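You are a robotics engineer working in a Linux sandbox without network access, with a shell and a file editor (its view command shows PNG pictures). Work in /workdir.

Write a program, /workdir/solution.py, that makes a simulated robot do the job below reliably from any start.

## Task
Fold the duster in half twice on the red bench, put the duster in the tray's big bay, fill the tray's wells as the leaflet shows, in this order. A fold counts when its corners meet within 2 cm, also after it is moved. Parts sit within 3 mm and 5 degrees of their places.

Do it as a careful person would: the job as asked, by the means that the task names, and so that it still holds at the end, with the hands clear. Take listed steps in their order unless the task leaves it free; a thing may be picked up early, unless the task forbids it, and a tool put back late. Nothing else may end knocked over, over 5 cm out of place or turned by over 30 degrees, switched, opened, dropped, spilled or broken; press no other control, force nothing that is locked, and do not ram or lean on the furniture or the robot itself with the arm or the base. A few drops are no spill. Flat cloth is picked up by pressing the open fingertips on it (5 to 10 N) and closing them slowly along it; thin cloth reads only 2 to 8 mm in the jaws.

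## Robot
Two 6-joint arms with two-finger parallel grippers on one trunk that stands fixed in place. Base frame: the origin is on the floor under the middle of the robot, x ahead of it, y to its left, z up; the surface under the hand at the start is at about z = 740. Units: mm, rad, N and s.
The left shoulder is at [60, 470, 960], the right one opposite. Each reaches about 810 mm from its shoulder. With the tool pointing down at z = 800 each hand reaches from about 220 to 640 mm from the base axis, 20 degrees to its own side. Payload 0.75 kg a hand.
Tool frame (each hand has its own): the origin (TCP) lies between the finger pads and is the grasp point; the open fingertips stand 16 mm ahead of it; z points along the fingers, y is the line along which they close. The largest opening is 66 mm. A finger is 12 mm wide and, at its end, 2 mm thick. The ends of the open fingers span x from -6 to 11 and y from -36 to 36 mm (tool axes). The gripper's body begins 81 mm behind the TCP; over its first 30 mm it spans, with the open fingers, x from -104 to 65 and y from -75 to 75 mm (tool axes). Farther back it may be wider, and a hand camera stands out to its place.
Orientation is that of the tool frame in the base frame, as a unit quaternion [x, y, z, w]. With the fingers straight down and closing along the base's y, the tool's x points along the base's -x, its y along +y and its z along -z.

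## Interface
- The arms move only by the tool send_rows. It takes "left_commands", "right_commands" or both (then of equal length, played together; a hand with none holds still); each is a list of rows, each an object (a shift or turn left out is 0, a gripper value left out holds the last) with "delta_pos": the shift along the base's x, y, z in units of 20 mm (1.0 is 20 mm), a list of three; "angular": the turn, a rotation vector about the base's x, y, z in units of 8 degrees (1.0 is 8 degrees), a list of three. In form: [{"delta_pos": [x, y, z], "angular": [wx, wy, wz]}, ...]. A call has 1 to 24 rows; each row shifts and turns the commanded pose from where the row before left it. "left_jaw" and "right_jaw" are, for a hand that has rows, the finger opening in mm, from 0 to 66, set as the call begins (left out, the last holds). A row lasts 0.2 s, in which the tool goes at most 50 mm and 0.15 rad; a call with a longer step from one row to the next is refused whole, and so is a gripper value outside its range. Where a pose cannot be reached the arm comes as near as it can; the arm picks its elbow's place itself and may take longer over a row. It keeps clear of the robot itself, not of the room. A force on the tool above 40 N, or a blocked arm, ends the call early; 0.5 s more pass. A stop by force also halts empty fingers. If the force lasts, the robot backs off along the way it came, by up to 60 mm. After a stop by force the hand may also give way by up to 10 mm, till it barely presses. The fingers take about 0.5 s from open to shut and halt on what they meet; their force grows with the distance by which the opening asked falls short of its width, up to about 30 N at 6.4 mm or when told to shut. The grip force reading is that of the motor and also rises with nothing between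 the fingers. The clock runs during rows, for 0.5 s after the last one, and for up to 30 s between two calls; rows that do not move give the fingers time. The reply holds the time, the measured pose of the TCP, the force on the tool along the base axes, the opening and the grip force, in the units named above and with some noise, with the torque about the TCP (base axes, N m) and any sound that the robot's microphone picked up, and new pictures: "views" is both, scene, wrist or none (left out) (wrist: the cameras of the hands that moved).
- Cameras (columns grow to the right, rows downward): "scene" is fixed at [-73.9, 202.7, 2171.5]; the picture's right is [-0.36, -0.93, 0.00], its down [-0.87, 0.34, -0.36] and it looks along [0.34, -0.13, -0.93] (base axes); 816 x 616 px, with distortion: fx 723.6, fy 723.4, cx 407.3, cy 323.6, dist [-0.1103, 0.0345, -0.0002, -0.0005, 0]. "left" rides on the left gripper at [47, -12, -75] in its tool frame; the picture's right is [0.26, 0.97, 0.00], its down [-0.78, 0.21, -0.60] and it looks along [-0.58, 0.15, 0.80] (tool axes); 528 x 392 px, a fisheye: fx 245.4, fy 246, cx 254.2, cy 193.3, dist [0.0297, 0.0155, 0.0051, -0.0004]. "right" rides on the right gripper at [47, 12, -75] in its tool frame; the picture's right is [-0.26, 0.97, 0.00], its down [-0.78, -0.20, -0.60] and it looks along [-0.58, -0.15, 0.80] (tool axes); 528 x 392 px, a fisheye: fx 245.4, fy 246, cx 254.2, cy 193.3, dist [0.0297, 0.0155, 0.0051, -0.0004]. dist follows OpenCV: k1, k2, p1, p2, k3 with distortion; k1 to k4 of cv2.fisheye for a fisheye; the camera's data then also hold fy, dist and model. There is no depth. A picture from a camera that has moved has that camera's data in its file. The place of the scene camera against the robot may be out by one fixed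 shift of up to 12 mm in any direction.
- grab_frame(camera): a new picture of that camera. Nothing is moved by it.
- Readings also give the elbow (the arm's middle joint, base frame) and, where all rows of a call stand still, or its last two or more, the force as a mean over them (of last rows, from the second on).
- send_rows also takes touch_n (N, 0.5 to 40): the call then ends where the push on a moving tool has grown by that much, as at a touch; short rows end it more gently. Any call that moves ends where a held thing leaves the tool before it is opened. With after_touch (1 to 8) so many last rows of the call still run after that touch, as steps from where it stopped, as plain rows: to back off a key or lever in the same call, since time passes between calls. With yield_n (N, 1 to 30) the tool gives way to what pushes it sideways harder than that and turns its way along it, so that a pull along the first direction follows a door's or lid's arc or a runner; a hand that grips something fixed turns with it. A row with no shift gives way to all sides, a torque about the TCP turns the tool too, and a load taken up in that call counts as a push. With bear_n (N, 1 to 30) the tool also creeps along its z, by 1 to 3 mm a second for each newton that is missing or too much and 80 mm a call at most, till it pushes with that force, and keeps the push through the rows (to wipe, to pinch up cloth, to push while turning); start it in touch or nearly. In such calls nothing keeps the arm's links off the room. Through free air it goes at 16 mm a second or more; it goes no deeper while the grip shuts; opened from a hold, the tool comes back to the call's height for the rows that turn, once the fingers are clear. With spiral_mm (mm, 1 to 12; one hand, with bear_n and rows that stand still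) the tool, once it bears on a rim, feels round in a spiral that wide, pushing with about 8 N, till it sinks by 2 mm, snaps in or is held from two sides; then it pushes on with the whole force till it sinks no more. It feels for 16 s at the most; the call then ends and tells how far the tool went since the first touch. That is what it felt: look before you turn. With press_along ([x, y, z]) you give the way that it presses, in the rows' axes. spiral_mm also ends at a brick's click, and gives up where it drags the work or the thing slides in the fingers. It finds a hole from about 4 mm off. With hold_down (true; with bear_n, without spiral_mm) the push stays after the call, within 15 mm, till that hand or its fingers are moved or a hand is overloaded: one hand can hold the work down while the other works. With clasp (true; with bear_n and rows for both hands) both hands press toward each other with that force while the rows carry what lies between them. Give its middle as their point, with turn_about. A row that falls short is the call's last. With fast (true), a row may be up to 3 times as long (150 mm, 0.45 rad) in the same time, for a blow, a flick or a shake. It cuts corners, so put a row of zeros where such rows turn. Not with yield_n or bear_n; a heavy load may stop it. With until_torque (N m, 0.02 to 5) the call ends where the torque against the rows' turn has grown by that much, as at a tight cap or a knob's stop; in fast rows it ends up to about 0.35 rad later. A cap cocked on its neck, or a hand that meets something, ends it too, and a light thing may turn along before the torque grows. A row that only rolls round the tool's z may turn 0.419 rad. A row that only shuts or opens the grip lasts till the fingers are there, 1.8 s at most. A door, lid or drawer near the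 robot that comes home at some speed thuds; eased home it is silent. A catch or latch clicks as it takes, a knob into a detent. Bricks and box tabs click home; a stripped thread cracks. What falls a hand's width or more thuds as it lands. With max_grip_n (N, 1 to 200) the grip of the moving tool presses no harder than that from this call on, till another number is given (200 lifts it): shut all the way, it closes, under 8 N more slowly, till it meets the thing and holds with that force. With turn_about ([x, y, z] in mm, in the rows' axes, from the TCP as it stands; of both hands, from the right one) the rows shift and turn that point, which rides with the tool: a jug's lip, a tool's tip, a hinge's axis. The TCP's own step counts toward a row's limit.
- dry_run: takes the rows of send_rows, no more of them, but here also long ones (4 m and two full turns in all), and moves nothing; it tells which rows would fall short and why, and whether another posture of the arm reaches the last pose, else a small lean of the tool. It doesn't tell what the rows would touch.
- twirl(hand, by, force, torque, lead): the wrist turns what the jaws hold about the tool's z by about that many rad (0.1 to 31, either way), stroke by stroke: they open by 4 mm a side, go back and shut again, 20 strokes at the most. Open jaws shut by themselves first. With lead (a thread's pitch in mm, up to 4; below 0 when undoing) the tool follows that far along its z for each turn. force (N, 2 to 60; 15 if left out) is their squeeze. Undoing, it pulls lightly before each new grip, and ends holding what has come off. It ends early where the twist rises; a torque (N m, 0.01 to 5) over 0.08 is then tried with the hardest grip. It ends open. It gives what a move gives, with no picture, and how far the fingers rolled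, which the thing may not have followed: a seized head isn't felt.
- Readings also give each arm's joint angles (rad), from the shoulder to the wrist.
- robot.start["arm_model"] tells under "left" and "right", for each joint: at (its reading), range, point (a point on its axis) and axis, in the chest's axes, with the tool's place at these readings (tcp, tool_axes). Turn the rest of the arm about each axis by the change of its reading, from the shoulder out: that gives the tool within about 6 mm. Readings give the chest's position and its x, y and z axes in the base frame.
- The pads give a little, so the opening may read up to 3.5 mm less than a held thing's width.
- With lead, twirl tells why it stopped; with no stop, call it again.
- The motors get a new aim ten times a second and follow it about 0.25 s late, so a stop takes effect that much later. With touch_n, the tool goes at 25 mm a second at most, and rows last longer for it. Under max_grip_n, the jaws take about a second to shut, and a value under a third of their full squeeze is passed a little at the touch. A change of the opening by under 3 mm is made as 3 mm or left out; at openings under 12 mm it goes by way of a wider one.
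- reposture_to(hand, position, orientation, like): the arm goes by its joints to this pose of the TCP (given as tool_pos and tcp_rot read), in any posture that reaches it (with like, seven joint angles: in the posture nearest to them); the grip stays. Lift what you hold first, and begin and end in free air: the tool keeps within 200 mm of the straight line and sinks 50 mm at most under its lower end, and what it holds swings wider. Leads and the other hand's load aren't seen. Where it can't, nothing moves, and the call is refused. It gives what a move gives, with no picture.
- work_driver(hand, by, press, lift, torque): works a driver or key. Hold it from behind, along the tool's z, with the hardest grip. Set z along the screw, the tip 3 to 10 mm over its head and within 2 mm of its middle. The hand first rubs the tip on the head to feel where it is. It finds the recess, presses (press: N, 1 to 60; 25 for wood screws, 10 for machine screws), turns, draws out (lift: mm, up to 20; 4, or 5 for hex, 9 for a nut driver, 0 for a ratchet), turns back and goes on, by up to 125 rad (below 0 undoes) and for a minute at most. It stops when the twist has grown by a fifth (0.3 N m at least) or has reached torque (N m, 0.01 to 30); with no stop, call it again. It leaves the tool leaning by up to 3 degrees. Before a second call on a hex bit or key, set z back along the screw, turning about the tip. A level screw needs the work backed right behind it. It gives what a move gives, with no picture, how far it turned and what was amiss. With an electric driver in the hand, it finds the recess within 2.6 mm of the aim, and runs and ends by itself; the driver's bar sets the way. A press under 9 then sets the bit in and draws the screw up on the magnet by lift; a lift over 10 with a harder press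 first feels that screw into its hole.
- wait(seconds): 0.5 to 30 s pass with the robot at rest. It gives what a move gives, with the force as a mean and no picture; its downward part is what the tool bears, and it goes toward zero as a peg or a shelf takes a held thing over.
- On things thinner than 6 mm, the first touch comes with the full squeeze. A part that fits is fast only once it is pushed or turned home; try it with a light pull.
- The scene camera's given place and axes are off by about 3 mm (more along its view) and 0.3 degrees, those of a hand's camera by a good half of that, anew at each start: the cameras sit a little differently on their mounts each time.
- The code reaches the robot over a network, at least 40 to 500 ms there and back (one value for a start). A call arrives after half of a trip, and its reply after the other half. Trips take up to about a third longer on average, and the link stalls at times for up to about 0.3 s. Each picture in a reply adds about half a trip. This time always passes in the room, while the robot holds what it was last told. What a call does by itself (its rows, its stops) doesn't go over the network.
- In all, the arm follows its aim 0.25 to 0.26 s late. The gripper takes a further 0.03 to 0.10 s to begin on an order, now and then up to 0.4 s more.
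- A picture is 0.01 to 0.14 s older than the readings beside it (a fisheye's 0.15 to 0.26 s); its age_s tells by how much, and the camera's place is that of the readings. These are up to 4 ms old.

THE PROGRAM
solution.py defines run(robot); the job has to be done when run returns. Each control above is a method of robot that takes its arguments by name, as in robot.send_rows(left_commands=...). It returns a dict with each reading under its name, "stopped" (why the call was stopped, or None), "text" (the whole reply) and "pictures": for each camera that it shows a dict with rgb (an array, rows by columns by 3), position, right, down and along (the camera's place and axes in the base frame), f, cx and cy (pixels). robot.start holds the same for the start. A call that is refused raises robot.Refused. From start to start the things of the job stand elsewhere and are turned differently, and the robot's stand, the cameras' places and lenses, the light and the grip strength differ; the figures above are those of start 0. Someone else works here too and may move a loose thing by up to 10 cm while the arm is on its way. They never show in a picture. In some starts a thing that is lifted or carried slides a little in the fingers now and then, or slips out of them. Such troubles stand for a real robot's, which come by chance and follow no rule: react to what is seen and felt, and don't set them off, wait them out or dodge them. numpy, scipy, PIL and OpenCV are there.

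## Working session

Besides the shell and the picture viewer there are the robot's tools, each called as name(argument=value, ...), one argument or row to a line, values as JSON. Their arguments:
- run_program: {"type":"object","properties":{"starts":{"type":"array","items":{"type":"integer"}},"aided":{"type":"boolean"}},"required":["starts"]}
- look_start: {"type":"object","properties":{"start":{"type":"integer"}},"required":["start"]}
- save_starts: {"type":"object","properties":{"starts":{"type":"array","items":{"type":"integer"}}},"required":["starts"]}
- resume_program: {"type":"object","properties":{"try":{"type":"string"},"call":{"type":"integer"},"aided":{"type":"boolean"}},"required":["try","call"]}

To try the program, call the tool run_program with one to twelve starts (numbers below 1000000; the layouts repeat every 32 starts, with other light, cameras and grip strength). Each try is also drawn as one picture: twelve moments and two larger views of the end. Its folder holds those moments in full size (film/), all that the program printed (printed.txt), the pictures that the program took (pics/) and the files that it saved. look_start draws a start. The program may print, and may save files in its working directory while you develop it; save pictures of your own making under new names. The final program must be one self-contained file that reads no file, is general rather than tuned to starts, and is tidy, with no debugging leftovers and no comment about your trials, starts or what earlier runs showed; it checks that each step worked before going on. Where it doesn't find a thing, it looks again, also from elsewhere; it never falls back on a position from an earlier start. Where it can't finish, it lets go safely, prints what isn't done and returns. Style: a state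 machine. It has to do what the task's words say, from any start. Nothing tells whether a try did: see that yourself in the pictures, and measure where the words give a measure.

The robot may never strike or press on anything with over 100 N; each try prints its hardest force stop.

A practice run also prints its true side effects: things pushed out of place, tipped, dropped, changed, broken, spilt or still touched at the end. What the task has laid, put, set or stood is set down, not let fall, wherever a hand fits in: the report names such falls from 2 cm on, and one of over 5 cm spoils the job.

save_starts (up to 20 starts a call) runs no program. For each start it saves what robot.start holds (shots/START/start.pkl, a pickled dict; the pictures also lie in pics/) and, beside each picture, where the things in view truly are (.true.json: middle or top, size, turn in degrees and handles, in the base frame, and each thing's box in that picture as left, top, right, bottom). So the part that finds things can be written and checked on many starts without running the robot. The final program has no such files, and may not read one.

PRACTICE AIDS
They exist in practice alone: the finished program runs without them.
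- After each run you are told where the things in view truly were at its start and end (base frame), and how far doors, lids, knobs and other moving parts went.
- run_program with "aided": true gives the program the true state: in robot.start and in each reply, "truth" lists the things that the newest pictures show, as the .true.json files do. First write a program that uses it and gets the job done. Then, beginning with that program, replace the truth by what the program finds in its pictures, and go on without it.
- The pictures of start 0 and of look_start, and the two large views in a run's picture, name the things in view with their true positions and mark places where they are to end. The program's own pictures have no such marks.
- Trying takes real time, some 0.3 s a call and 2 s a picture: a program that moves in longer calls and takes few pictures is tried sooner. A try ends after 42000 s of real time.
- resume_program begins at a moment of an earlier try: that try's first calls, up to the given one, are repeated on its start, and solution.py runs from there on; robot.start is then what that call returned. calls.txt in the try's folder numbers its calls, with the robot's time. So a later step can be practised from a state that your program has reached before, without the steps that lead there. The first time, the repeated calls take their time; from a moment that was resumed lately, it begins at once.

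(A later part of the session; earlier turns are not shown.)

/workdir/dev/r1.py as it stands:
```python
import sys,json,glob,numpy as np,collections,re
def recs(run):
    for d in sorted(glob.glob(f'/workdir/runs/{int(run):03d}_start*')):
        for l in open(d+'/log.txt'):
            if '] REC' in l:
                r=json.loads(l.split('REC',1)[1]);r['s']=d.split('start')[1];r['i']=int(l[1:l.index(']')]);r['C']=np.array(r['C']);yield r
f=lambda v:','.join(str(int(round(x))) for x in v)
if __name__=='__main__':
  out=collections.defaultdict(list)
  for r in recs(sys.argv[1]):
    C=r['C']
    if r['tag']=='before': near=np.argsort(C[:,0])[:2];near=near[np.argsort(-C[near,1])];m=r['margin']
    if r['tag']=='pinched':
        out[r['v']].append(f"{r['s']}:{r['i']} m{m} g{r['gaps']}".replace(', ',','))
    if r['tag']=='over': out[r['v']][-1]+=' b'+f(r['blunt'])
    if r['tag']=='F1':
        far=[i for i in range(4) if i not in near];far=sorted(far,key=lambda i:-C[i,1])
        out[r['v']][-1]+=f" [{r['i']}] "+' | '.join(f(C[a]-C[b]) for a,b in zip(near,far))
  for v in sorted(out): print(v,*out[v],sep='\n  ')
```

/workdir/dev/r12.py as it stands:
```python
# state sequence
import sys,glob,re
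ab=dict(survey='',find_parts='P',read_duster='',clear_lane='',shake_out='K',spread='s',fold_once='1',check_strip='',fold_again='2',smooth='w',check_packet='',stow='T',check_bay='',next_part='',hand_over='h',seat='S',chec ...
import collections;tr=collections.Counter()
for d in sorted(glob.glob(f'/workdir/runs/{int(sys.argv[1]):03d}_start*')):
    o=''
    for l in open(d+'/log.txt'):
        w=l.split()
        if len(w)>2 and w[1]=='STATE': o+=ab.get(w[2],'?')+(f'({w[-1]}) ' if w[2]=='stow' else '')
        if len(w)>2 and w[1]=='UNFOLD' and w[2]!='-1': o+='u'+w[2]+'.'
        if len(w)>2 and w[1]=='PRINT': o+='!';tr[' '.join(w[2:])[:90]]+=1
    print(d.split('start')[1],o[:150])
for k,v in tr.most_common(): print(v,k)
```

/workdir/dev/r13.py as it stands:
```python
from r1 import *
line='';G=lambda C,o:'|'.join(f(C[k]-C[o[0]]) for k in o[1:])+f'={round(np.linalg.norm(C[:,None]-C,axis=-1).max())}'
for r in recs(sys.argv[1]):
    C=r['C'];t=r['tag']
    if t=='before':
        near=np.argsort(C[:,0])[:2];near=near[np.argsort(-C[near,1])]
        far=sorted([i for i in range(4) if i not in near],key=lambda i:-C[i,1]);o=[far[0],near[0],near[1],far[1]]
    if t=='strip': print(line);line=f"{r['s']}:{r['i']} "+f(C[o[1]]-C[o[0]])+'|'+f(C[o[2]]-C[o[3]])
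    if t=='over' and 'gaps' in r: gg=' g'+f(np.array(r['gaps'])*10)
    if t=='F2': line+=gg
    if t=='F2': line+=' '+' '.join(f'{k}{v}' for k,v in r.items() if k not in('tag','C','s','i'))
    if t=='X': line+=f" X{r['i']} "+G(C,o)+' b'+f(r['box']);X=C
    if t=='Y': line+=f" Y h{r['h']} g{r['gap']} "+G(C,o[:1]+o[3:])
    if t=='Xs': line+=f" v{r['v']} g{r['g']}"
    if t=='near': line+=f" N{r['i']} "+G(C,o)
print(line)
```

```bash
cd /workdir/dev; python3 r13.py 057; python3 r12.py 057
```

```text
124:190 3,4,3|-1,6,-1 g22,19 p1 X243 2,6,0|0,7,13|3,5,12=15 b163,163 v1 g2.4 N268 2,7,1|5,4,16|4,1,16=17
124:426 -6,-3,-4|-11,-1,16 g22,19 p1
125:232 11,-1,1|-11,7,1 g28,24 p0 X291 5,-3,1|-1,0,13|-1,-12,18=22 b159,164
125:377 3,-3,7|-1,8,0 g25,43 p0 X431 -1,0,1|-1,1,13|-1,-2,12=13 b162,163
126:236 5,-6,11|3,18,1 g22,81 p1 X305 5,1,1|7,0,6|1,-2,13=13 b163,163 v1 g2.4 N329 4,3,0|8,3,7|2,-3,13=14
127:186 7,1,0|-9,6,-2 g29,23 p1 X244 6,1,0|4,2,8|13,-3,12=18 b160,163 v1 g4.2 N268 3,2,0|0,3,7|6,-4,11=13
127:403 7,-7,2|7,5,1
127:497 2,0,6|4,1,1 g20,29 p1 X548 2,2,4|13,5,12|18,-4,19=26 b164,169 v1 g4.3 N572 1,1,4|12,3,14|14,-6,19=24
128:178 0,1,3|-11,7,1 g29,25 p1 X233 1,2,0|5,3,7|14,-2,15=21 b162,163 v1 g1.6 N257 2,2,1|5,3,8|14,-3,16=21
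128:424 -3,0,8|7,7,14 g25,34 p0 X479 -1,4,0|3,6,1|2,1,13=14 b162,165 v1 g3.9 N503 0,3,1|4,4,2|3,-2,15=15
129:150 8,2,5|-8,3,1 g31,21 p0 X211 4,2,0|3,8,7|4,3,11=12 b160,161
129:359 4,-9,14|-11,-2,-2 g19,25 p1 X413 0,1,6|8,8,6|12,1,7=14 b163,165
130:189 4,7,4|-14,10,9 g24,24 p0 X241 2,7,0|-2,10,0|14,9,14=22 b161,162 v1 g3.3 N266 1,3,0|-2,6,1|12,3,15=20
130:458 7,9,0|-17,6,-4 g29,29 p0 X513 3,12,0|11,21,3|25,27,1=37 b167,168
131:374 2,-5,12|1,9,-1 g36,20 p0 X429 4,2,4|-5,-1,9|2,-2,10=11 b161,166
131:516 -1,-5,8|9,-7,0 g22,23 p0 X576 -4,-6,3|31,24,15|6,15,9=48 b163,172 v1 g2.2 N600 -2,-4,4|36,12,23|12,9,13=45
132:367 5,-6,0|-1,1,3 g22,20 p1 X428 1,4,-1|-3,22,6|4,19,9=23 b162,167 v1 g1.6 N454 2,4,-1|4,22,7|7,15,11=23
133:207 -3,-9,19|-25,16,4 g16,26 p0 X280 -3,11,1|13,18,3|36,17,4=40 b165,177
133:438 -6,9,1|-1,4,-2 g30,23 p1 X492 2,8,1|13,12,9|15,2,8=20 b162,163 v1 g2.3 N516 2,5,1|12,9,10|14,3,8=18
137:487 17,2,2|-6,1,11 g23,20 p0 X544 6,4,0|-1,27,0|14,23,15=31 b162,173
155:251 10,-3,-3|-3,2,3 g49,23 p0 X310 3,1,0|-1,5,5|-3,0,11=13 b161,162 v1 g4.6 N334 1,2,0|-1,3,4|-3,-5,10=13
155:423 3,-2,2|-5,4,8 g27,23 p0 X478 2,-1,1|1,5,5|6,3,14=16 b159,160 v1 g4.2 N502 2,0,1|3,4,7|9,3,16=19
124 PsKs12wT(448) K!sKsK12wsK!sK!sK!sK!
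125 PsK12wT(540) K12wT(841) KsK!sK!sK!sK!
126 P!PsK12wT(527) KsKsK!sKsssK!sK!
127 PsK12wT(471) K1!s12!s12wT(1144) !
128 PsK12wT(414) K!sK!sK!sK12wT(922) K!sK!sK!
129 PsK12wT(399) Ksss12wT(854) K!sKsK!
130 PsK12wT(432) K!sK!s!s!s!sK12wT(1014) !
131 PsKs!s!s!s!K12wT(831) K12wT(1148) !
132 PsK!sK!sKsKs12wT(796) K!sKsK!sK!
133 PsK!sKs12wT(542) K!sK!sK12wT(1023) !
137 P?PsK!sK!sK!sKs!s!s!s!K!sK12wT(1042) !
155 P?PsK12wT(576) K12wT(925) KsK!
12 Not done: the duster is not folded and in the big bay; the beeswax tin is not in its well;
11 spread: the duster's edge is not where it should be
10 shake_out: the right hand can't get at the duster's corner
7 shake_out: the left hand can't get at the duster's corner
5 shake_out: the right hand does not hold the duster
3 shake_out: the left hand does not hold the duster
1 clear_lane: the red filler stick slipped out of the left hand
1 shake_out: the duster is not where it was
1 fold_once: the duster's corner is not where it should be
1 fold_again: the left hand does not hold both plies fast
1 shake_out: the duster trails no corner
1 shake_out: the duster could not be lifted
```

```bash
cd /workdir/dev; ls; wc -l src/*.py; cat build.sh; ls /workdir; ls /workdir/runs 2>/dev/null | tail -5
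```

```text
a1.py
a2.py
build.sh
cal.py
cl.py
common.py
cs.py
devtail.py
e1.py
e2.py
ed.py
exp1.py
exp10.py
exp11.py
exp12.py
exp13.py
exp14.py
exp15.py
exp16.py
exp17.py
exp18.py
exp19.py
exp2.py
exp20.py
exp21.py
exp22.py
exp23.py
exp24.py
exp25.py
exp26.py
exp27.py
exp28.py
exp29.py
exp3.py
exp30.py
exp31.py
exp32.py
exp33.py
exp34.py
exp4.py
exp5.py
exp6.py
exp7.py
exp8.py
exp9.py
fake.py
fing.py
fit.py
fit2.py
fit3.py
g.npy
h1.py
j1.py
kin.py
lane.py
lf.py
lg.py
lib.py
lint.py
m1.py
mkcal.py
p1.py
p2.py
p3.py
p4.py
p5.py
p6.py
p7.py
p8.py
p9.py
poses.pkl
q1.py
q2.py
q3.py
q4.py
q5.py
q6.py
q7.py
q8.py
r1.py
r10.py
r11.py
r12.py
r13.py
r14.py
r15.py
r16.py
r2.py
r3.py
r4.py
r5.py
r8.py
r9.py
show.sh
sol.py
src
src_v1
src_v2
src_v3
src_v4
src_v5
src_v6
src_v7
src_v8
src_v9
st.py
t1.py
t10.py
t11.py
t12.py
t13.py
t14.py
t15.py
t2.py
t3.py
t4.py
t5.py
t6.py
t7.py
t8.py
t9.py
v1.py
v10.py
v11.py
v12.py
v13.py
v14.py
v2.py
v3.py
v4.py
v5.py
v6.py
v7.py
v8.py
v9.py
    48 src/00_head.py
   143 src/10_geom.py
   267 src/20_arm.py
    58 src/25_mask.py
   136 src/27_room.py
   251 src/30_world.py
   104 src/35_survey.py
   203 src/40_cloth.py
   254 src/43_pinch.py
   266 src/45_fold.py
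   313 src/50_shapes.py
   344 src/55_parts.py
   310 src/60_job.py
  2697 total
#!/bin/bash
# build.sh [experiment.py]  -> dev build ; build.sh final -> clean build
cd /workdir/dev
python3 - "$@" <<'P'
import sys,glob,re
src='\n\n'.join(open(f).read().rstrip('\n')+'\n' for f in sorted(glob.glob('src/*.py')))
open('sol.py','w').write(src+'\ndef dbg(*a):\n    if VERBOSE: print(*a)\nVERBOSE=False\ndef keep(*a): pass\n')
if sys.argv[1:]==['final']:
    src=''.join(l for l in src.splitlines(True) if not re.match(r'\s*(dbg|keep)\(',l))
    open('../solution.py','w').write(src)
elif sys.argv[1:]:
    open('../solution.py','w').write(src+open('devtail.py').read()+''.join(open(f).read() for f in sys.argv[1:])+'\nrun=_wrap(run)\n')
P
dev
pics
runs
shots
solution.py
start0
tmp
057_start131
057_start132
057_start133
057_start137
057_start155
```

```bash
cd /workdir/dev; cat src/45_fold.py
```

```text
# ---------------------------------------------------------------- spreading the duster

def lay_flat(hold):
    front, length = hold.site.front, DUSTER - 24
    end = hold.site.hem + length - 10
    hold.lift(DUSTER, max(front + 60, 360), hold.site.lane)
    hold.draw_on(length + 15, hold.site.lane, (front + 90, 150), (end - 60, 90), (end, 12))
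    release(hold.rig, hold.rig.arms)


def take_side(rig, site, outline, attempt):
    """Pinch one ply at both ends of a straight side; None if the duster has none within reach.

    A side that is too short is stretched a little, which draws its pleats out.
    """
    frame, plans = outline.frame(), []
    blunt = norm(outline.points - frame[:, None]).min(1)
    for i in (0, 1, 3) if outline.area > 0.55 * DUSTER ** 2 else (0,):
        ends = frame[[i, i - 3]]
        across, short = np.cross(unit(ends[0] - ends[1]), UP), DUSTER - 6 - norm(ends[0] - ends[1])
        fault = abs(short) / 25 + blunt[[i, i - 3]].max() / 20
        if fault > 3 or not outline.covers(np.linspace(*ends, 12)[1:-1] + across * 30).all():
            continue
        left, right = sorted(ends, key=lambda point: -point[1])
        edges = {arm: Edge(point + across * 34, unit(right - left) * arm.side)
                 for arm, point in zip(rig.arms, (left, right))}
        cost, poses = plan_edges(site, edges, 20, 0.5)
        plans.append((cost / 2 + fault - abs(across[0]) * (-1) ** attempt / 2, short, edges, poses))
    _, short, edges, poses = min(plans, key=lambda plan: plan[0], default=[None] * 4)
    if not poses or outline.area < 0.42 * DUSTER ** 2:
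        return None
    dbg("take side", [plan[:2] for plan in plans], [edge.point for edge in edges.values()])
    poses = find_edges(rig, site, edges, poses)
    pinch(rig, poses, EDGE_GAP)
    check_holding(poses)
    hold = Hold(rig, site)
    hold.span += np.clip(short, 0, 25) - sum(EDGE_GAP / 2 * abs(arm.axes[:, 1] @ edge.inward)
                                             for arm, edge in edges.items())
    return hold


def edge_spots(outline):
    """Places just inside the outline, a hand's width from a corner: (fault, point, inward)."""
    spots = []
    for corner, sign in itertools.product(outline.corners(), (1, -1)):
        run = outline.stretch(corner.index + sign * 75 - 15, corner.index + sign * 75 + 15)
        point, way = run.mean(0), unit(run[-1] - run[0])
        inward = np.cross(UP, way) * (1 if outline.covers(point + np.cross(UP, way) * 8)[0] else -1)
        bend = abs(unit(point - corner.point) @ inward) + (75 - norm(point - corner.point)) / 30
        spots.append((bend + abs(corner.angle - 85 * DEG), point + inward * 12, inward))
    return spots


def pinch_nearest_corner(rig, site, arm, middle):
    """Have a hand pinch the corner of the duster that lies nearest to the robot."""
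    travel(rig, {arm: arm.gazing(middle + [-10, arm.side * 150, 210], middle, below=5 * DEG)},
           jaws={arm: OPEN})
    outline = Outline([rig.look(arm), rig.overview()], site)
    short = max(site.front + 45, 300) - outline.points[:, 0].min()
    if short > 0:
        holder = rig.other(arm)
        pose = holder.eased(tip_of(holder) + np.array([0.6, 0, 0.9]) * (short + 15), yaw_of(holder.axes),
                            most=80 * DEG, tip=TIP)
        rig.move({holder: [pose or holder.aim]}, speed=80, rest=2)
        dbg("drawn further", short, pose is not None)
        outline = Outline([rig.look(arm), rig.overview()], site)
    keep("outline", outline)
    corner = min(filter(outline.is_free, outline.corners(150 * DEG)),
                 key=lambda corner: corner.point[0], default=None)
    if corner is None:
        raise Trouble("the duster trails no corner")
    dbg("nearest corner", corner.point, corner.angle / DEG)
    return pinch_corner(rig, site, arm, corner, CORNER_GAP)


def pinch_heap(rig, site, outline, attempt):
    """Pinch a heaped duster beside one of its corners; a tight bundle, whose sides are creases,
    by its top ply. Gives the arm that did it."""
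    width, length = outline.box()
    if (length < 0.8 * DUSTER or attempt and width < 0.55 * DUSTER) and attempt % 4 < 3:
        corners = sorted(outline.corners(), key=lambda corner: corner.point @ [3, -1, 0])
        spots = [(0, corner.point + corner.inward * 55, corner.inward) for corner in corners]
        gap, skipped = 30 + 6 * (attempt % 4), attempt // 4
    else:
        spots = sorted(edge_spots(outline), key=lambda spot: spot[0] + (spot[1][1] - site.lane) / 400)
        gap, skipped = 40, attempt % 3
    for _, point, inward in spots[skipped:] + spots + [(0, outline.middle, along(0))]:
        for arm in sorted(rig.arms, key=lambda arm: arm.side * (site.lane + 40 - point[1])):
            for _, pose in pinch_poses(arm, site, point, heading(inward), gap):
                dbg("first grip", arm.name, point, gap)
                hover(rig, site, {arm: pose})
                pinch(rig, {arm: pose}, gap)
                check_holding([arm])
                return arm
    raise Trouble("the duster lies out of reach")


def shake_out(rig, site, outline, attempt):
    """Take a heaped duster by two neighbouring corners.

    Hung from a point beside one corner, it trails the opposite corner. Stretched between these
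    two it falls in a lopsided fold that bares a third corner, next to the second.
    """
    front, y = site.front, site.lane
    first = pinch_heap(rig, site, outline, attempt)
    second, yaw, start = rig.other(first), yaw_of(first.axes), (outline.middle + tip_of(first)) / 2
    lane = first.side * 30 + y * 0.7
    route = [first.eased(np.array([x, y, BENCH_Z + height]), yaw, most=80 * DEG, tip=TIP) for x, y, height in (
        (min(start[0], 480), start[1], 240), (front + 60, lane, 420), (front - 50, lane, 420),
        (front - 25, lane, 230), (front + 120, lane, 170),
        (max(front, 270) + 315, lane + first.side * 40, 140))]
    if not all(route) or not rig.move({first: route}, speed=110):
        raise Trouble("the duster could not be lifted")
    check_holding([first])
    twists = {second: pinch_nearest_corner(rig, site, second, np.array([front + 130, lane, CLOTH_Z]))}
    hold = Hold(rig, site, min(norm(tip_of(first) - tip_of(second)) + 25, 350),
                {first: yaw, second: -second.side * np.pi / 2})
    hold.lift(245, max(front + 60, 360), y + 15)
    hold.draw_on(245, y + 15, (front + 90, 80), (max(front + 50, 330) + 203, 50))
    release(rig, [first])
    twists[first] = pinch_nearest_corner(rig, site, first, np.array([front + 110, y, CLOTH_Z]))
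    yaws = {arm: twists[arm] - arm.side * np.pi / 4 for arm in rig.arms}
    gathered = sum(CORNER_GAP * (CORNER_DEPTH / np.sqrt(2) + abs(np.cos(yaw)) / 2) for yaw in yaws.values())
    dbg("spans", DUSTER - 10 - gathered, norm(hold.line()))
    return Hold(rig, site, min(DUSTER - 10 - gathered, norm(hold.line()) + 15), yaws)


# ---------------------------------------------------------------- folding the duster

HEM_MARGIN, END_MARGIN = 36.0, 34.0     # from a corner to the hand that holds it
STAGGER = 2.0           # of the first fold's plies, against what the second fold makes them slide
# The ways of the held edge, as (distance from the trailing edge, height). Their tops set the crease.
FIRST_ARC = ((138, 140), (160, 116), (98, 98), (58, 60))
SECOND_ARC = ((135, 135), (160, 132), (117, 100), (78, 60))
WIPE_GAP = 24.0
WIPE_LINES = (115, 27)  # from the near edge
LET_GO_HEIGHT = 11.0


def hem_poses(rig, site, points, inward, gap, bite, facings):
    """Poses that shut across a hem at these points (arm -> point), the cameras facing given ways."""
    ridge = heading(inward) + np.pi / 2
    _, poses = best_pair({arm: pinch_poses(arm, site, point + inward * (bite - gap / 2), ridge, gap,
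                                           facing(facings[arm], 8)) for arm, point in points.items()}, gap)
    return find_edges(rig, site, {arm: Edge(point, inward) for arm, point in points.items()}, poses)


def drop_hem(hold):
    """Open the jaws a little above the cloth, which lets what they had gathered unfold."""
    hold.rig.grip(dict.fromkeys(hold.last, 50), rows=5)
    hold.rig.move({arm: [aloft(arm, shifted(pose, UP * 40), 0)] for arm, pose in hold.last.items()}, speed=60)


def fold_once(rig, site, corners):
    """Hang the spread duster from its near hem, draw its lower half onto the bench and lay the
    held hem over the trailing one."""
    (_, way, ahead), length, y = edge_axes(corners), DUSTER - HEM_BITE, site.strip_y
    points = {arm: corner.point - way * arm.side * HEM_MARGIN for arm, corner in corners.items()}
    keep("rec", "before", dict(margin=HEM_MARGIN))
    pinch(rig, hem_poses(rig, site, points, ahead, HEM_GAP, HEM_BITE, {arm: -way * arm.side for arm in points}),
          HEM_GAP)
    check_holding(rig.arms)
    hold = Hold(rig, site, DUSTER - 2 * HEM_MARGIN - 5)
    hold.lift(length, max(site.front + 60, hold.middle()[0]), y)
    hold.draw_on(length, y, (site.front + 90, 150), (site.hem + length - 40, 100))
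    middle, way, ahead = np.array([site.hem + 10, y, CLOTH_Z]), along(np.pi / 2), along(0)

    def over(short, height):
        return hold.at(*(middle + ahead * short + way * STAGGER)[:2], height, heading(ahead))

    for arc in (FIRST_ARC[1:], FIRST_ARC):
        hold.go(*(over(*step) for step in arc), speed=80, rest=2)
        ends = {arm: CloseLook(rig.look(arm), site, middle + way * arm.side * DUSTER / 2,
                               np.array([ahead, -way * arm.side])) for arm in rig.arms}
        keep("rec", "over", dict(ends=np.array([e.point for e in ends.values()]), blunt=np.array([min(e.blunt, 99) for e in ends.values()])))
        middle, way, ahead = edge_axes(ends)
        if not are_sharp(ends) or abs(2 * norm(ends[rig.left].point - middle) - DUSTER + 6) > 20:
            hold.go(hold.at(site.hem + length - 40, y, 90), hold.at(site.hem + length, y, 12))
            release(rig, rig.arms)
            raise Trouble("the duster's trailing hem did not lie flat")
    for _ in range(2):
        hold.go(over(HEM_BITE - 6, 30), speed=60, rest=2)
    drop_hem(hold)
    keep("rec", "laid", dict(h=30, x=[rig.look(a) and 0 for a in rig.arms]))


def fold_again(rig, site, corners):
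    """Lift the once folded duster's right end, draw its left end into the reach of both hands
    and lay the one on the other."""
    (_, way, ahead), corner = edge_axes(corners), corners[rig.right].point
    points = {rig.left: corner + ahead * END_MARGIN, rig.right: corner + ahead * (DUSTER / 2 - 14)}
    keep("rec", "strip", dict(margin=END_MARGIN))
    scoop(rig, hem_poses(rig, site, points, way, SCOOP_GAP, SCOOP_BITE, dict.fromkeys(points, ahead)), way)
    check_holding(rig.arms)
    if rig.left.gap > LOOSE_GAP + 1:
        raise Trouble("the left hand does not hold both plies fast")
    hold = Hold(rig, site, norm(points[rig.left] - points[rig.right]) - 2)

    tail = corner + way * 146

    def over(short, height):
        spot = tail + ahead * (END_MARGIN + hold.span / 2) - way * short
        return hold.at(*spot[:2], height, heading(way))

    for arc in (((134, 80), (187, 160), *SECOND_ARC[1:]), SECOND_ARC):
        hold.go(*(over(*step) for step in arc), speed=80, rest=2)
        seen = CloseLook(rig.look(rig.left), site, tail, np.array([ahead, -way]))
        tail, ahead = seen.point, unit(ahead + 2 * seen.side())
        way = np.cross(UP, ahead)
        keep("rec", "over", dict(ends=seen.point, blunt=np.array([seen.blunt]), gaps=[a.gap for a in rig.arms], a=round(heading(ahead) / DEG)))
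    keep("rec", "again", dict(ends=tail))
    lay_end(hold, over, way)
    keep("rec", "laid", dict(h=LET_GO_HEIGHT, x=rig.look(rig.left) and 0))


def lay_end(hold, over, way):
    rig = hold.rig
    beyond = over(-12, LET_GO_HEIGHT)
    for short, rise in ((20, 9), (12, 0)):
        hold.go(both_shifted(beyond, UP * rise - way * (SCOOP_BITE + short)), speed=60, rest=2)
    keep("rec", "down2", dict(tips=np.array([tip_of(a) for a in rig.arms]), x=rig.look(rig.left) and 0))
    rig.grip(dict.fromkeys(rig.arms, 18), rows=4)
    rig.move({arm: [pose, aloft(arm, shifted(pose, UP * 50), 0)] for arm, pose in beyond.items()}, speed=50)


def smooth(rig, site, end, way):
    """Stroke the twice folded duster flat, this way toward a point of its open end, while the
    right hand holds its crease down."""
    arm, holder = rig.arms
    stroke, back = way * 88, heading(-way)
    _, poses = best_pair({
        arm: [(cost, pose) for cost, pose in pinch_poses(arm, site, end - way * 68, back, WIPE_GAP,
                                                         facing(way, 3, -28 * DEG))
              if room(shifted(pose, stroke), WIPE_GAP, site.blocks()) > 5],
        holder: pinch_poses(holder, site, end - way * 139, back, 14, facing(-way, 3, -21 * DEG))}, WIPE_GAP)
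    if not poses:
        raise Trouble("the hands have no room to smooth the duster")
    travel(rig, {arm: shifted(poses[arm], UP * 45 + way * 40), holder: shifted(poses[holder], UP * 30)},
           jaws={arm: WIPE_GAP, holder: 14})
    press(rig, {holder: shifted(poses[holder], UP * 2)})
    rig.move({arm: [shifted(poses[arm], UP * 24)]})
    rig.move({arm: [shifted(poses[arm], step) for step in (UP, stroke + UP, stroke + UP * 55)]}, speed=50)
    rig.move({holder: [shifted(poses[holder], UP * 50)]}, speed=80)


def stow(rig, site, corner):
    """Scoop up the folded duster's closed corner and draw it over the tray's rim into the big bay."""
    arm, way, ridge = rig.right, along(site.tray[2] - np.pi / 4), heading(corner.inward) + np.pi / 2
    choices = pinch_poses(arm, site, corner.point + corner.inward * (STOW_BITE - SCOOP_GAP / 2), ridge, SCOOP_GAP,
                          lambda yaw, pitch: 8 * abs(wrap(yaw - ridge, np.pi)))
    if not choices:
        raise Trouble("the right hand can't get at the folded duster")
    pose = choices[0][1]
    seen = hover(rig, site, {arm: pose})[arm].corner_near(corner.point, corner.inward, 30) or corner
    scoop(rig, {arm: shifted(pose, at_height(seen.point - corner.point, 0))}, corner.inward)
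    check_holding([arm])
    keep("rec", "Xs", dict(v=1, g=arm.gap))
    yaw = heading(-way) + wrap(yaw_of(pose[1]) - heading(corner.inward))
    end = site.on_tray(*BIG_BAY[:2], TRAY_FLOOR_Z) + way * (110 - STOW_BITE)
    route = [arm.eased(end - way * back + UP * height, yaw, tip=TIP)
             for back, height in ((280, 55), (200, 62), (120, 62), (50, 45), (0, 14))
             if back < max((end - tip_of(arm)) @ way - 20, 60)]
    if not route[-1] or not rig.move({arm: list(filter(None, route))}, speed=60):
        raise Trouble("the duster could not be drawn into the tray")
    check_holding([arm])
    release(rig, [arm])
```

```bash
cd /workdir/dev; cat src/60_job.py
```

```text
# ---------------------------------------------------------------- keeping track

def look_round(rig, site, turned):
    """Views of the whole bench; turned asks for other viewpoints than the usual ones."""
    views = []
    for x, y, yaw in ((360, 200, -25), (480, 300, 0), (330, 470, 10)):
        poses = {arm: arm.eased(np.array([x + 40 * turned, arm.side * y, 980.0 - 40 * turned]),
                                arm.side * (yaw - 50 * turned) * DEG) for arm in rig.arms}
        travel(rig, poses, jaws=dict.fromkeys(poses, OPEN))
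        views += [rig.look(arm) for arm in rig.arms]
    travel(rig, {arm: arm.rest for arm in rig.arms})
    return views + [rig.overview()]


def view_wells(rig, site, y):
    """A view of the wells from this y of the tray, by which the tray's place is measured anew.
    If the tray is not there, it is searched for."""
    pose = rig.right.gazing(site.on_tray(-170, y, 900), site.on_tray(-110, 0), below=8 * DEG)
    if pose:
        travel(rig, {rig.right: pose}, jaws={rig.right: OPEN})
    view = rig.look(rig.right)
    try:
        measure_tray(site, view, [])
    except Trouble:
        place = find_tray(look_round(rig, site, turned=False))
        site.tray = site.tray if place is None else place
        raise
    return view


def bench_spots(site, ys):
    return Grid((site.front + 55, 760), ys, 20).points(BENCH_Z).reshape(-1, 3)


def in_the_way(site, outline, point, margin=0.0):
    """Whether a part that stands here could be swept by the duster or the hands that hold it."""
    x, y = point[:2] - margin
    return (x < site.hem + 345 and y < site.lane + 260
            or x < site.hem + 200 and y < site.strip_y + DUSTER / 2 + 80
            or norm((outline.points - point)[:, :2]).min() < 80 + margin)


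def side_spots(site, outline, part):
    """Places to the left of the duster's way for a part; those that are packed last go farthest."""
    wish = part.foot[0], 340 if part.shape.round else 470
    return sorted((spot for spot in bench_spots(site, (100, site.bench[1] + 605))
                   if not in_the_way(site, outline, spot, 15) and 250 < norm(spot[:2] - LEFT_SHOULDER) < 660),
                  key=lambda spot: norm(spot[:2] - wish))


def middle_spots(rig, site):
    """Places where the right hand can take a part upright, the best for both hands first."""
    return sorted((spot for spot in bench_spots(site, (-240, 60)) if rig.right.slack(spot + UP * 55, DOWN) > 0.08),
                  key=lambda spot: norm(spot[:2] - [370, -20]))


def free_hands(rig, site):
    """Set down whatever the hands hold, and draw them back."""
    for arm in rig.arms:
        if arm.held and arm.gap > 10:
            try:
                stand_part(rig, site, arm, sorted(bench_spots(site, (-200, 500)), key=lambda spot: norm(spot - arm.p)))
            except Trouble:
                if arm.held:
                    rig.move({arm: [(at_height(arm.p, BENCH_Z + 25), arm.axes)]}, speed=25, touch_n=12)
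                    let_go(rig, arm, arm.held.carried(arm.aim), 14)
        arm.held = None
    put_down_duster(rig, site, site.lane / 2)


# ---------------------------------------------------------------- the state machine

class Job:
    """Each state is a method that does one step, checks it and names the next state."""

    # state: how often it may be tried (for each part), and the state that follows a Trouble
    STATES = {
        "survey": (2, "survey"),
        "find_parts": (10, "find_parts"),
        "read_duster": (60, "read_duster"),
        "uncover": (2, "read_duster"),
        "clear_lane": (5, "find_parts"),
        "shake_out": (18, "read_duster"),
        "spread": (18, "read_duster"),
        "fold_once": (18, "read_duster"),
        "check_strip": (18, "read_duster"),
        "fold_again": (12, "read_duster"),
        "smooth": (12, "check_packet"),
        "check_packet": (12, "read_duster"),
        "stow": (6, "check_bay"),
        "check_bay": (8, "read_duster"),
        "next_part": (30, "next_part"),
        "hand_over": (8, "find_parts"),
        "seat": (6, "check_wells"),
        "check_wells": (8, "check_wells"),
    }

    def __init__(self, robot):
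        self.rig = Rig(robot)
        self.site = None
        self.views = []
        self.outline = None
        self.name = None        # the part in hand
        self.setbacks = 0       # since the duster was last shaken out or folded
        self.shakes = 0         # since it was last folded
        self.balked = False     # whether a fold has been tried on it as it lies
        self.stowed = False
        self.tries = collections.Counter()

    def tried(self, state):
        return self.tries[state, self.name]

    def urgency(self, part):
        """The order in which parts are cleared away: those that have given trouble come last."""
        return self.tries["clear_lane", part.name], part.shape.round, -part.foot[1]

    def closed_corner(self):
        """The corner of the twice folded duster in which its creases meet."""
        frame = self.outline.frame()
        return Edge(max(self.outline.corners(), key=lambda corner: corner.point @ [1, -1, 0]).point,
                    unit(frame[0] - frame[2]))

    def may_cover_parts(self):
        gaps = [norm((self.outline.points - part.middle)[:, :2]).min() for part in self.site.parts.values()]
        return len(gaps) < len(WELLS) or min(gaps) < 28

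    def survey(self):
        self.site, self.views = survey(self.rig)
        return "find_parts"

    def find_parts(self):
        site = self.site
        wanted = [name for name in WELLS if name not in site.filled]
        for turned in (False, True):
            views, self.views = self.views or look_round(self.rig, site, turned), []
            for name in wanted:
                last = site.parts.pop(name, None)
                part = find_part(name, views, site, near=last and last.middle)
                if part:
                    site.parts[name] = part
            wanted = [name for name in wanted if name not in site.parts]
            if not wanted:
                break
        self.name = None
        return "next_part" if self.stowed else "read_duster"

    def read_duster(self):
        self.outline = see_duster(self.rig, self.site)
        return self.duster_step()

    def duster_step(self):
        site, self.name = self.site, None
        if self.may_cover_parts() and self.tried("uncover") < 2:
            return "uncover"
        self.name = next((part.name for part in sorted(site.parts.values(), key=self.urgency)
                          if in_the_way(site, self.outline, part.middle)
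                          and plan_grasp(self.rig.left, site, part, to_seat=False)), None)
        if self.name:
            return "clear_lane"
        if self.setbacks > 3:
            return "shake_out"
        return "fold_once" if is_spread(self.outline) and not self.balked else "spread"

    def uncover(self):
        """Lift the duster off what lies under it and lay it beside the tray."""
        arm = pinch_heap(self.rig, self.site, self.outline, self.tried("uncover") - 1)
        self.rig.move({arm: [aloft(arm, arm.aim, BENCH_Z + 240)]}, speed=80)
        put_down_duster(self.rig, self.site, self.site.tray[1] + 230)
        return "find_parts"

    def clear_lane(self):
        rig, site = self.rig, self.site
        take_part(rig, site, rig.left, self.name, to_seat=False)
        stand_part(rig, site, rig.left, side_spots(site, self.outline, site.parts[self.name]))
        state = self.duster_step()
        return state if state == "clear_lane" else "read_duster"

    def spread(self):
        self.setbacks, self.balked = self.setbacks + 1, False
        hold = take_side(self.rig, self.site, self.outline, self.tried("spread") - 1)
        if not hold:
            return "shake_out"
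        lay_flat(hold)
        return "read_duster"

    def shake_out(self):
        self.setbacks, self.balked, self.shakes = 0, False, self.shakes + 1
        lay_flat(shake_out(self.rig, self.site, self.outline, self.shakes - 1))
        return "read_duster"

    def fold_once(self):
        self.setbacks, self.balked = self.setbacks + 1, True
        corners = see_near_corners(self.rig, self.site, self.outline)
        if not are_sharp(corners):
            return "spread"
        fold_once(self.rig, self.site, corners)
        self.setbacks = self.shakes = 0
        return "check_strip"

    def check_strip(self):
        self.outline = see_duster(self.rig, self.site)
        return "fold_again" if is_folded(self.outline, 1) else self.duster_step()

    def fold_again(self):
        corners = see_near_corners(self.rig, self.site, self.outline)
        if not are_sharp(corners, 12):
            return "spread"
        fold_again(self.rig, self.site, corners)
        return "smooth"

    def smooth(self):
        self.outline = see_duster(self.rig, self.site)
        if not is_folded(self.outline, 2):
            return self.duster_step()
        frame = self.outline.frame()
        way = unit(frame[0] - frame[1] + frame[3] - frame[2])
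        for ahead in WIPE_LINES:
            smooth(self.rig, self.site, frame[0] + np.cross(way, UP) * ahead, way)
            keep("rec", "W%d" % (ahead < 50), dict(x=self.rig.look(self.rig.left) and 0))
        return "check_packet"

    def check_packet(self):
        self.outline = see_duster(self.rig, self.site)
        return "stow" if is_folded(self.outline, 2) else self.duster_step()

    def stow(self):
        rig, site = self.rig, self.site
        view_wells(rig, site, 150)
        stow(rig, site, self.closed_corner())
        return "check_bay"

    def check_bay(self):
        site = self.site
        self.outline = see_duster(self.rig, site, site.on_tray(*BIG_BAY[:2]), TRAY_FLOOR_Z + 6)
        beyond = outside_by(to_local(site.tray, self.outline.points), *BIG_BAY).max()
        dbg("bay", beyond)
        if max(self.outline.box()) > DUSTER / 2 + 45:
            return "read_duster"
        self.stowed = beyond < 8
        return "next_part" if self.stowed else "stow"

    def next_part(self):
        site = self.site
        self.name = next((name for name in WELLS if name not in site.filled), None)
        if self.name is None:
            return "check_wells"
        if self.name not in site.parts:
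            return "find_parts"
        part = site.parts[self.name]
        ready = part.lean < 10 * DEG and plan_grasp(self.rig.right, site, part, to_seat=True)
        return "seat" if ready else "hand_over"

    def hand_over(self):
        """Stand the part where the right hand, which alone reaches the wells, can take it upright."""
        rig, site = self.rig, self.site
        part = site.parts[self.name]
        arms = sorted(rig.arms, key=lambda arm: -arm.side * part.middle[1])
        arm = next((arm for arm in arms if plan_grasp(arm, site, part, to_seat=False)), arms[0])
        travel(rig, {rig.other(arm): rig.other(arm).rest})
        take_part(rig, site, arm, self.name, to_seat=False)
        stand_part(rig, site, arm, middle_spots(rig, site))
        return "next_part"

    def seat(self):
        rig, site = self.rig, self.site
        travel(rig, {rig.left: rig.left.rest})
        take_part(rig, site, rig.right, self.name, to_seat=True)
        seat_part(rig, site, rig.right)
        view = rig.look(rig.right)
        measure_tray(site, view, [])
        return "next_part" if sits_in_well(site, self.name, [view]) else "check_wells"

    def check_wells(self):
        site = self.site
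        views = [view_wells(self.rig, site, y) for y in (150, -110)]
        site.filled = [name for name in WELLS if sits_in_well(site, name, views)]
        return "done" if len(site.filled) == len(WELLS) else "find_parts"

    def undone(self):
        filled = self.site.filled if self.site else []
        return (([] if self.stowed else ["the duster is not folded and in the big bay"])
                + [f"the {name} is not in its well" for name in WELLS if name not in filled])

    def make_safe(self):
        try:
            if self.site:
                free_hands(self.rig, self.site)
        except (Trouble, self.rig.robot.Refused) as trouble:
            print(f"freeing the hands: {trouble}")

    def work(self):
        state = "survey"
        while state != "done":
            limit, fallback = self.STATES[state]
            self.tries[state, self.name] += 1
            if self.tried(state) > limit:
                break
            keep("state", state, self.name)
            try:
                state = getattr(self, state)()
            except (Trouble, self.rig.robot.Refused) as trouble:
                print(f"{state}: {trouble}")
                self.make_safe()
                state = fallback
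        self.make_safe()
        print("Not done: " + "; ".join(self.undone()) if self.undone() else "The kit is packed.")


def run(robot):
    Job(robot).work()
```

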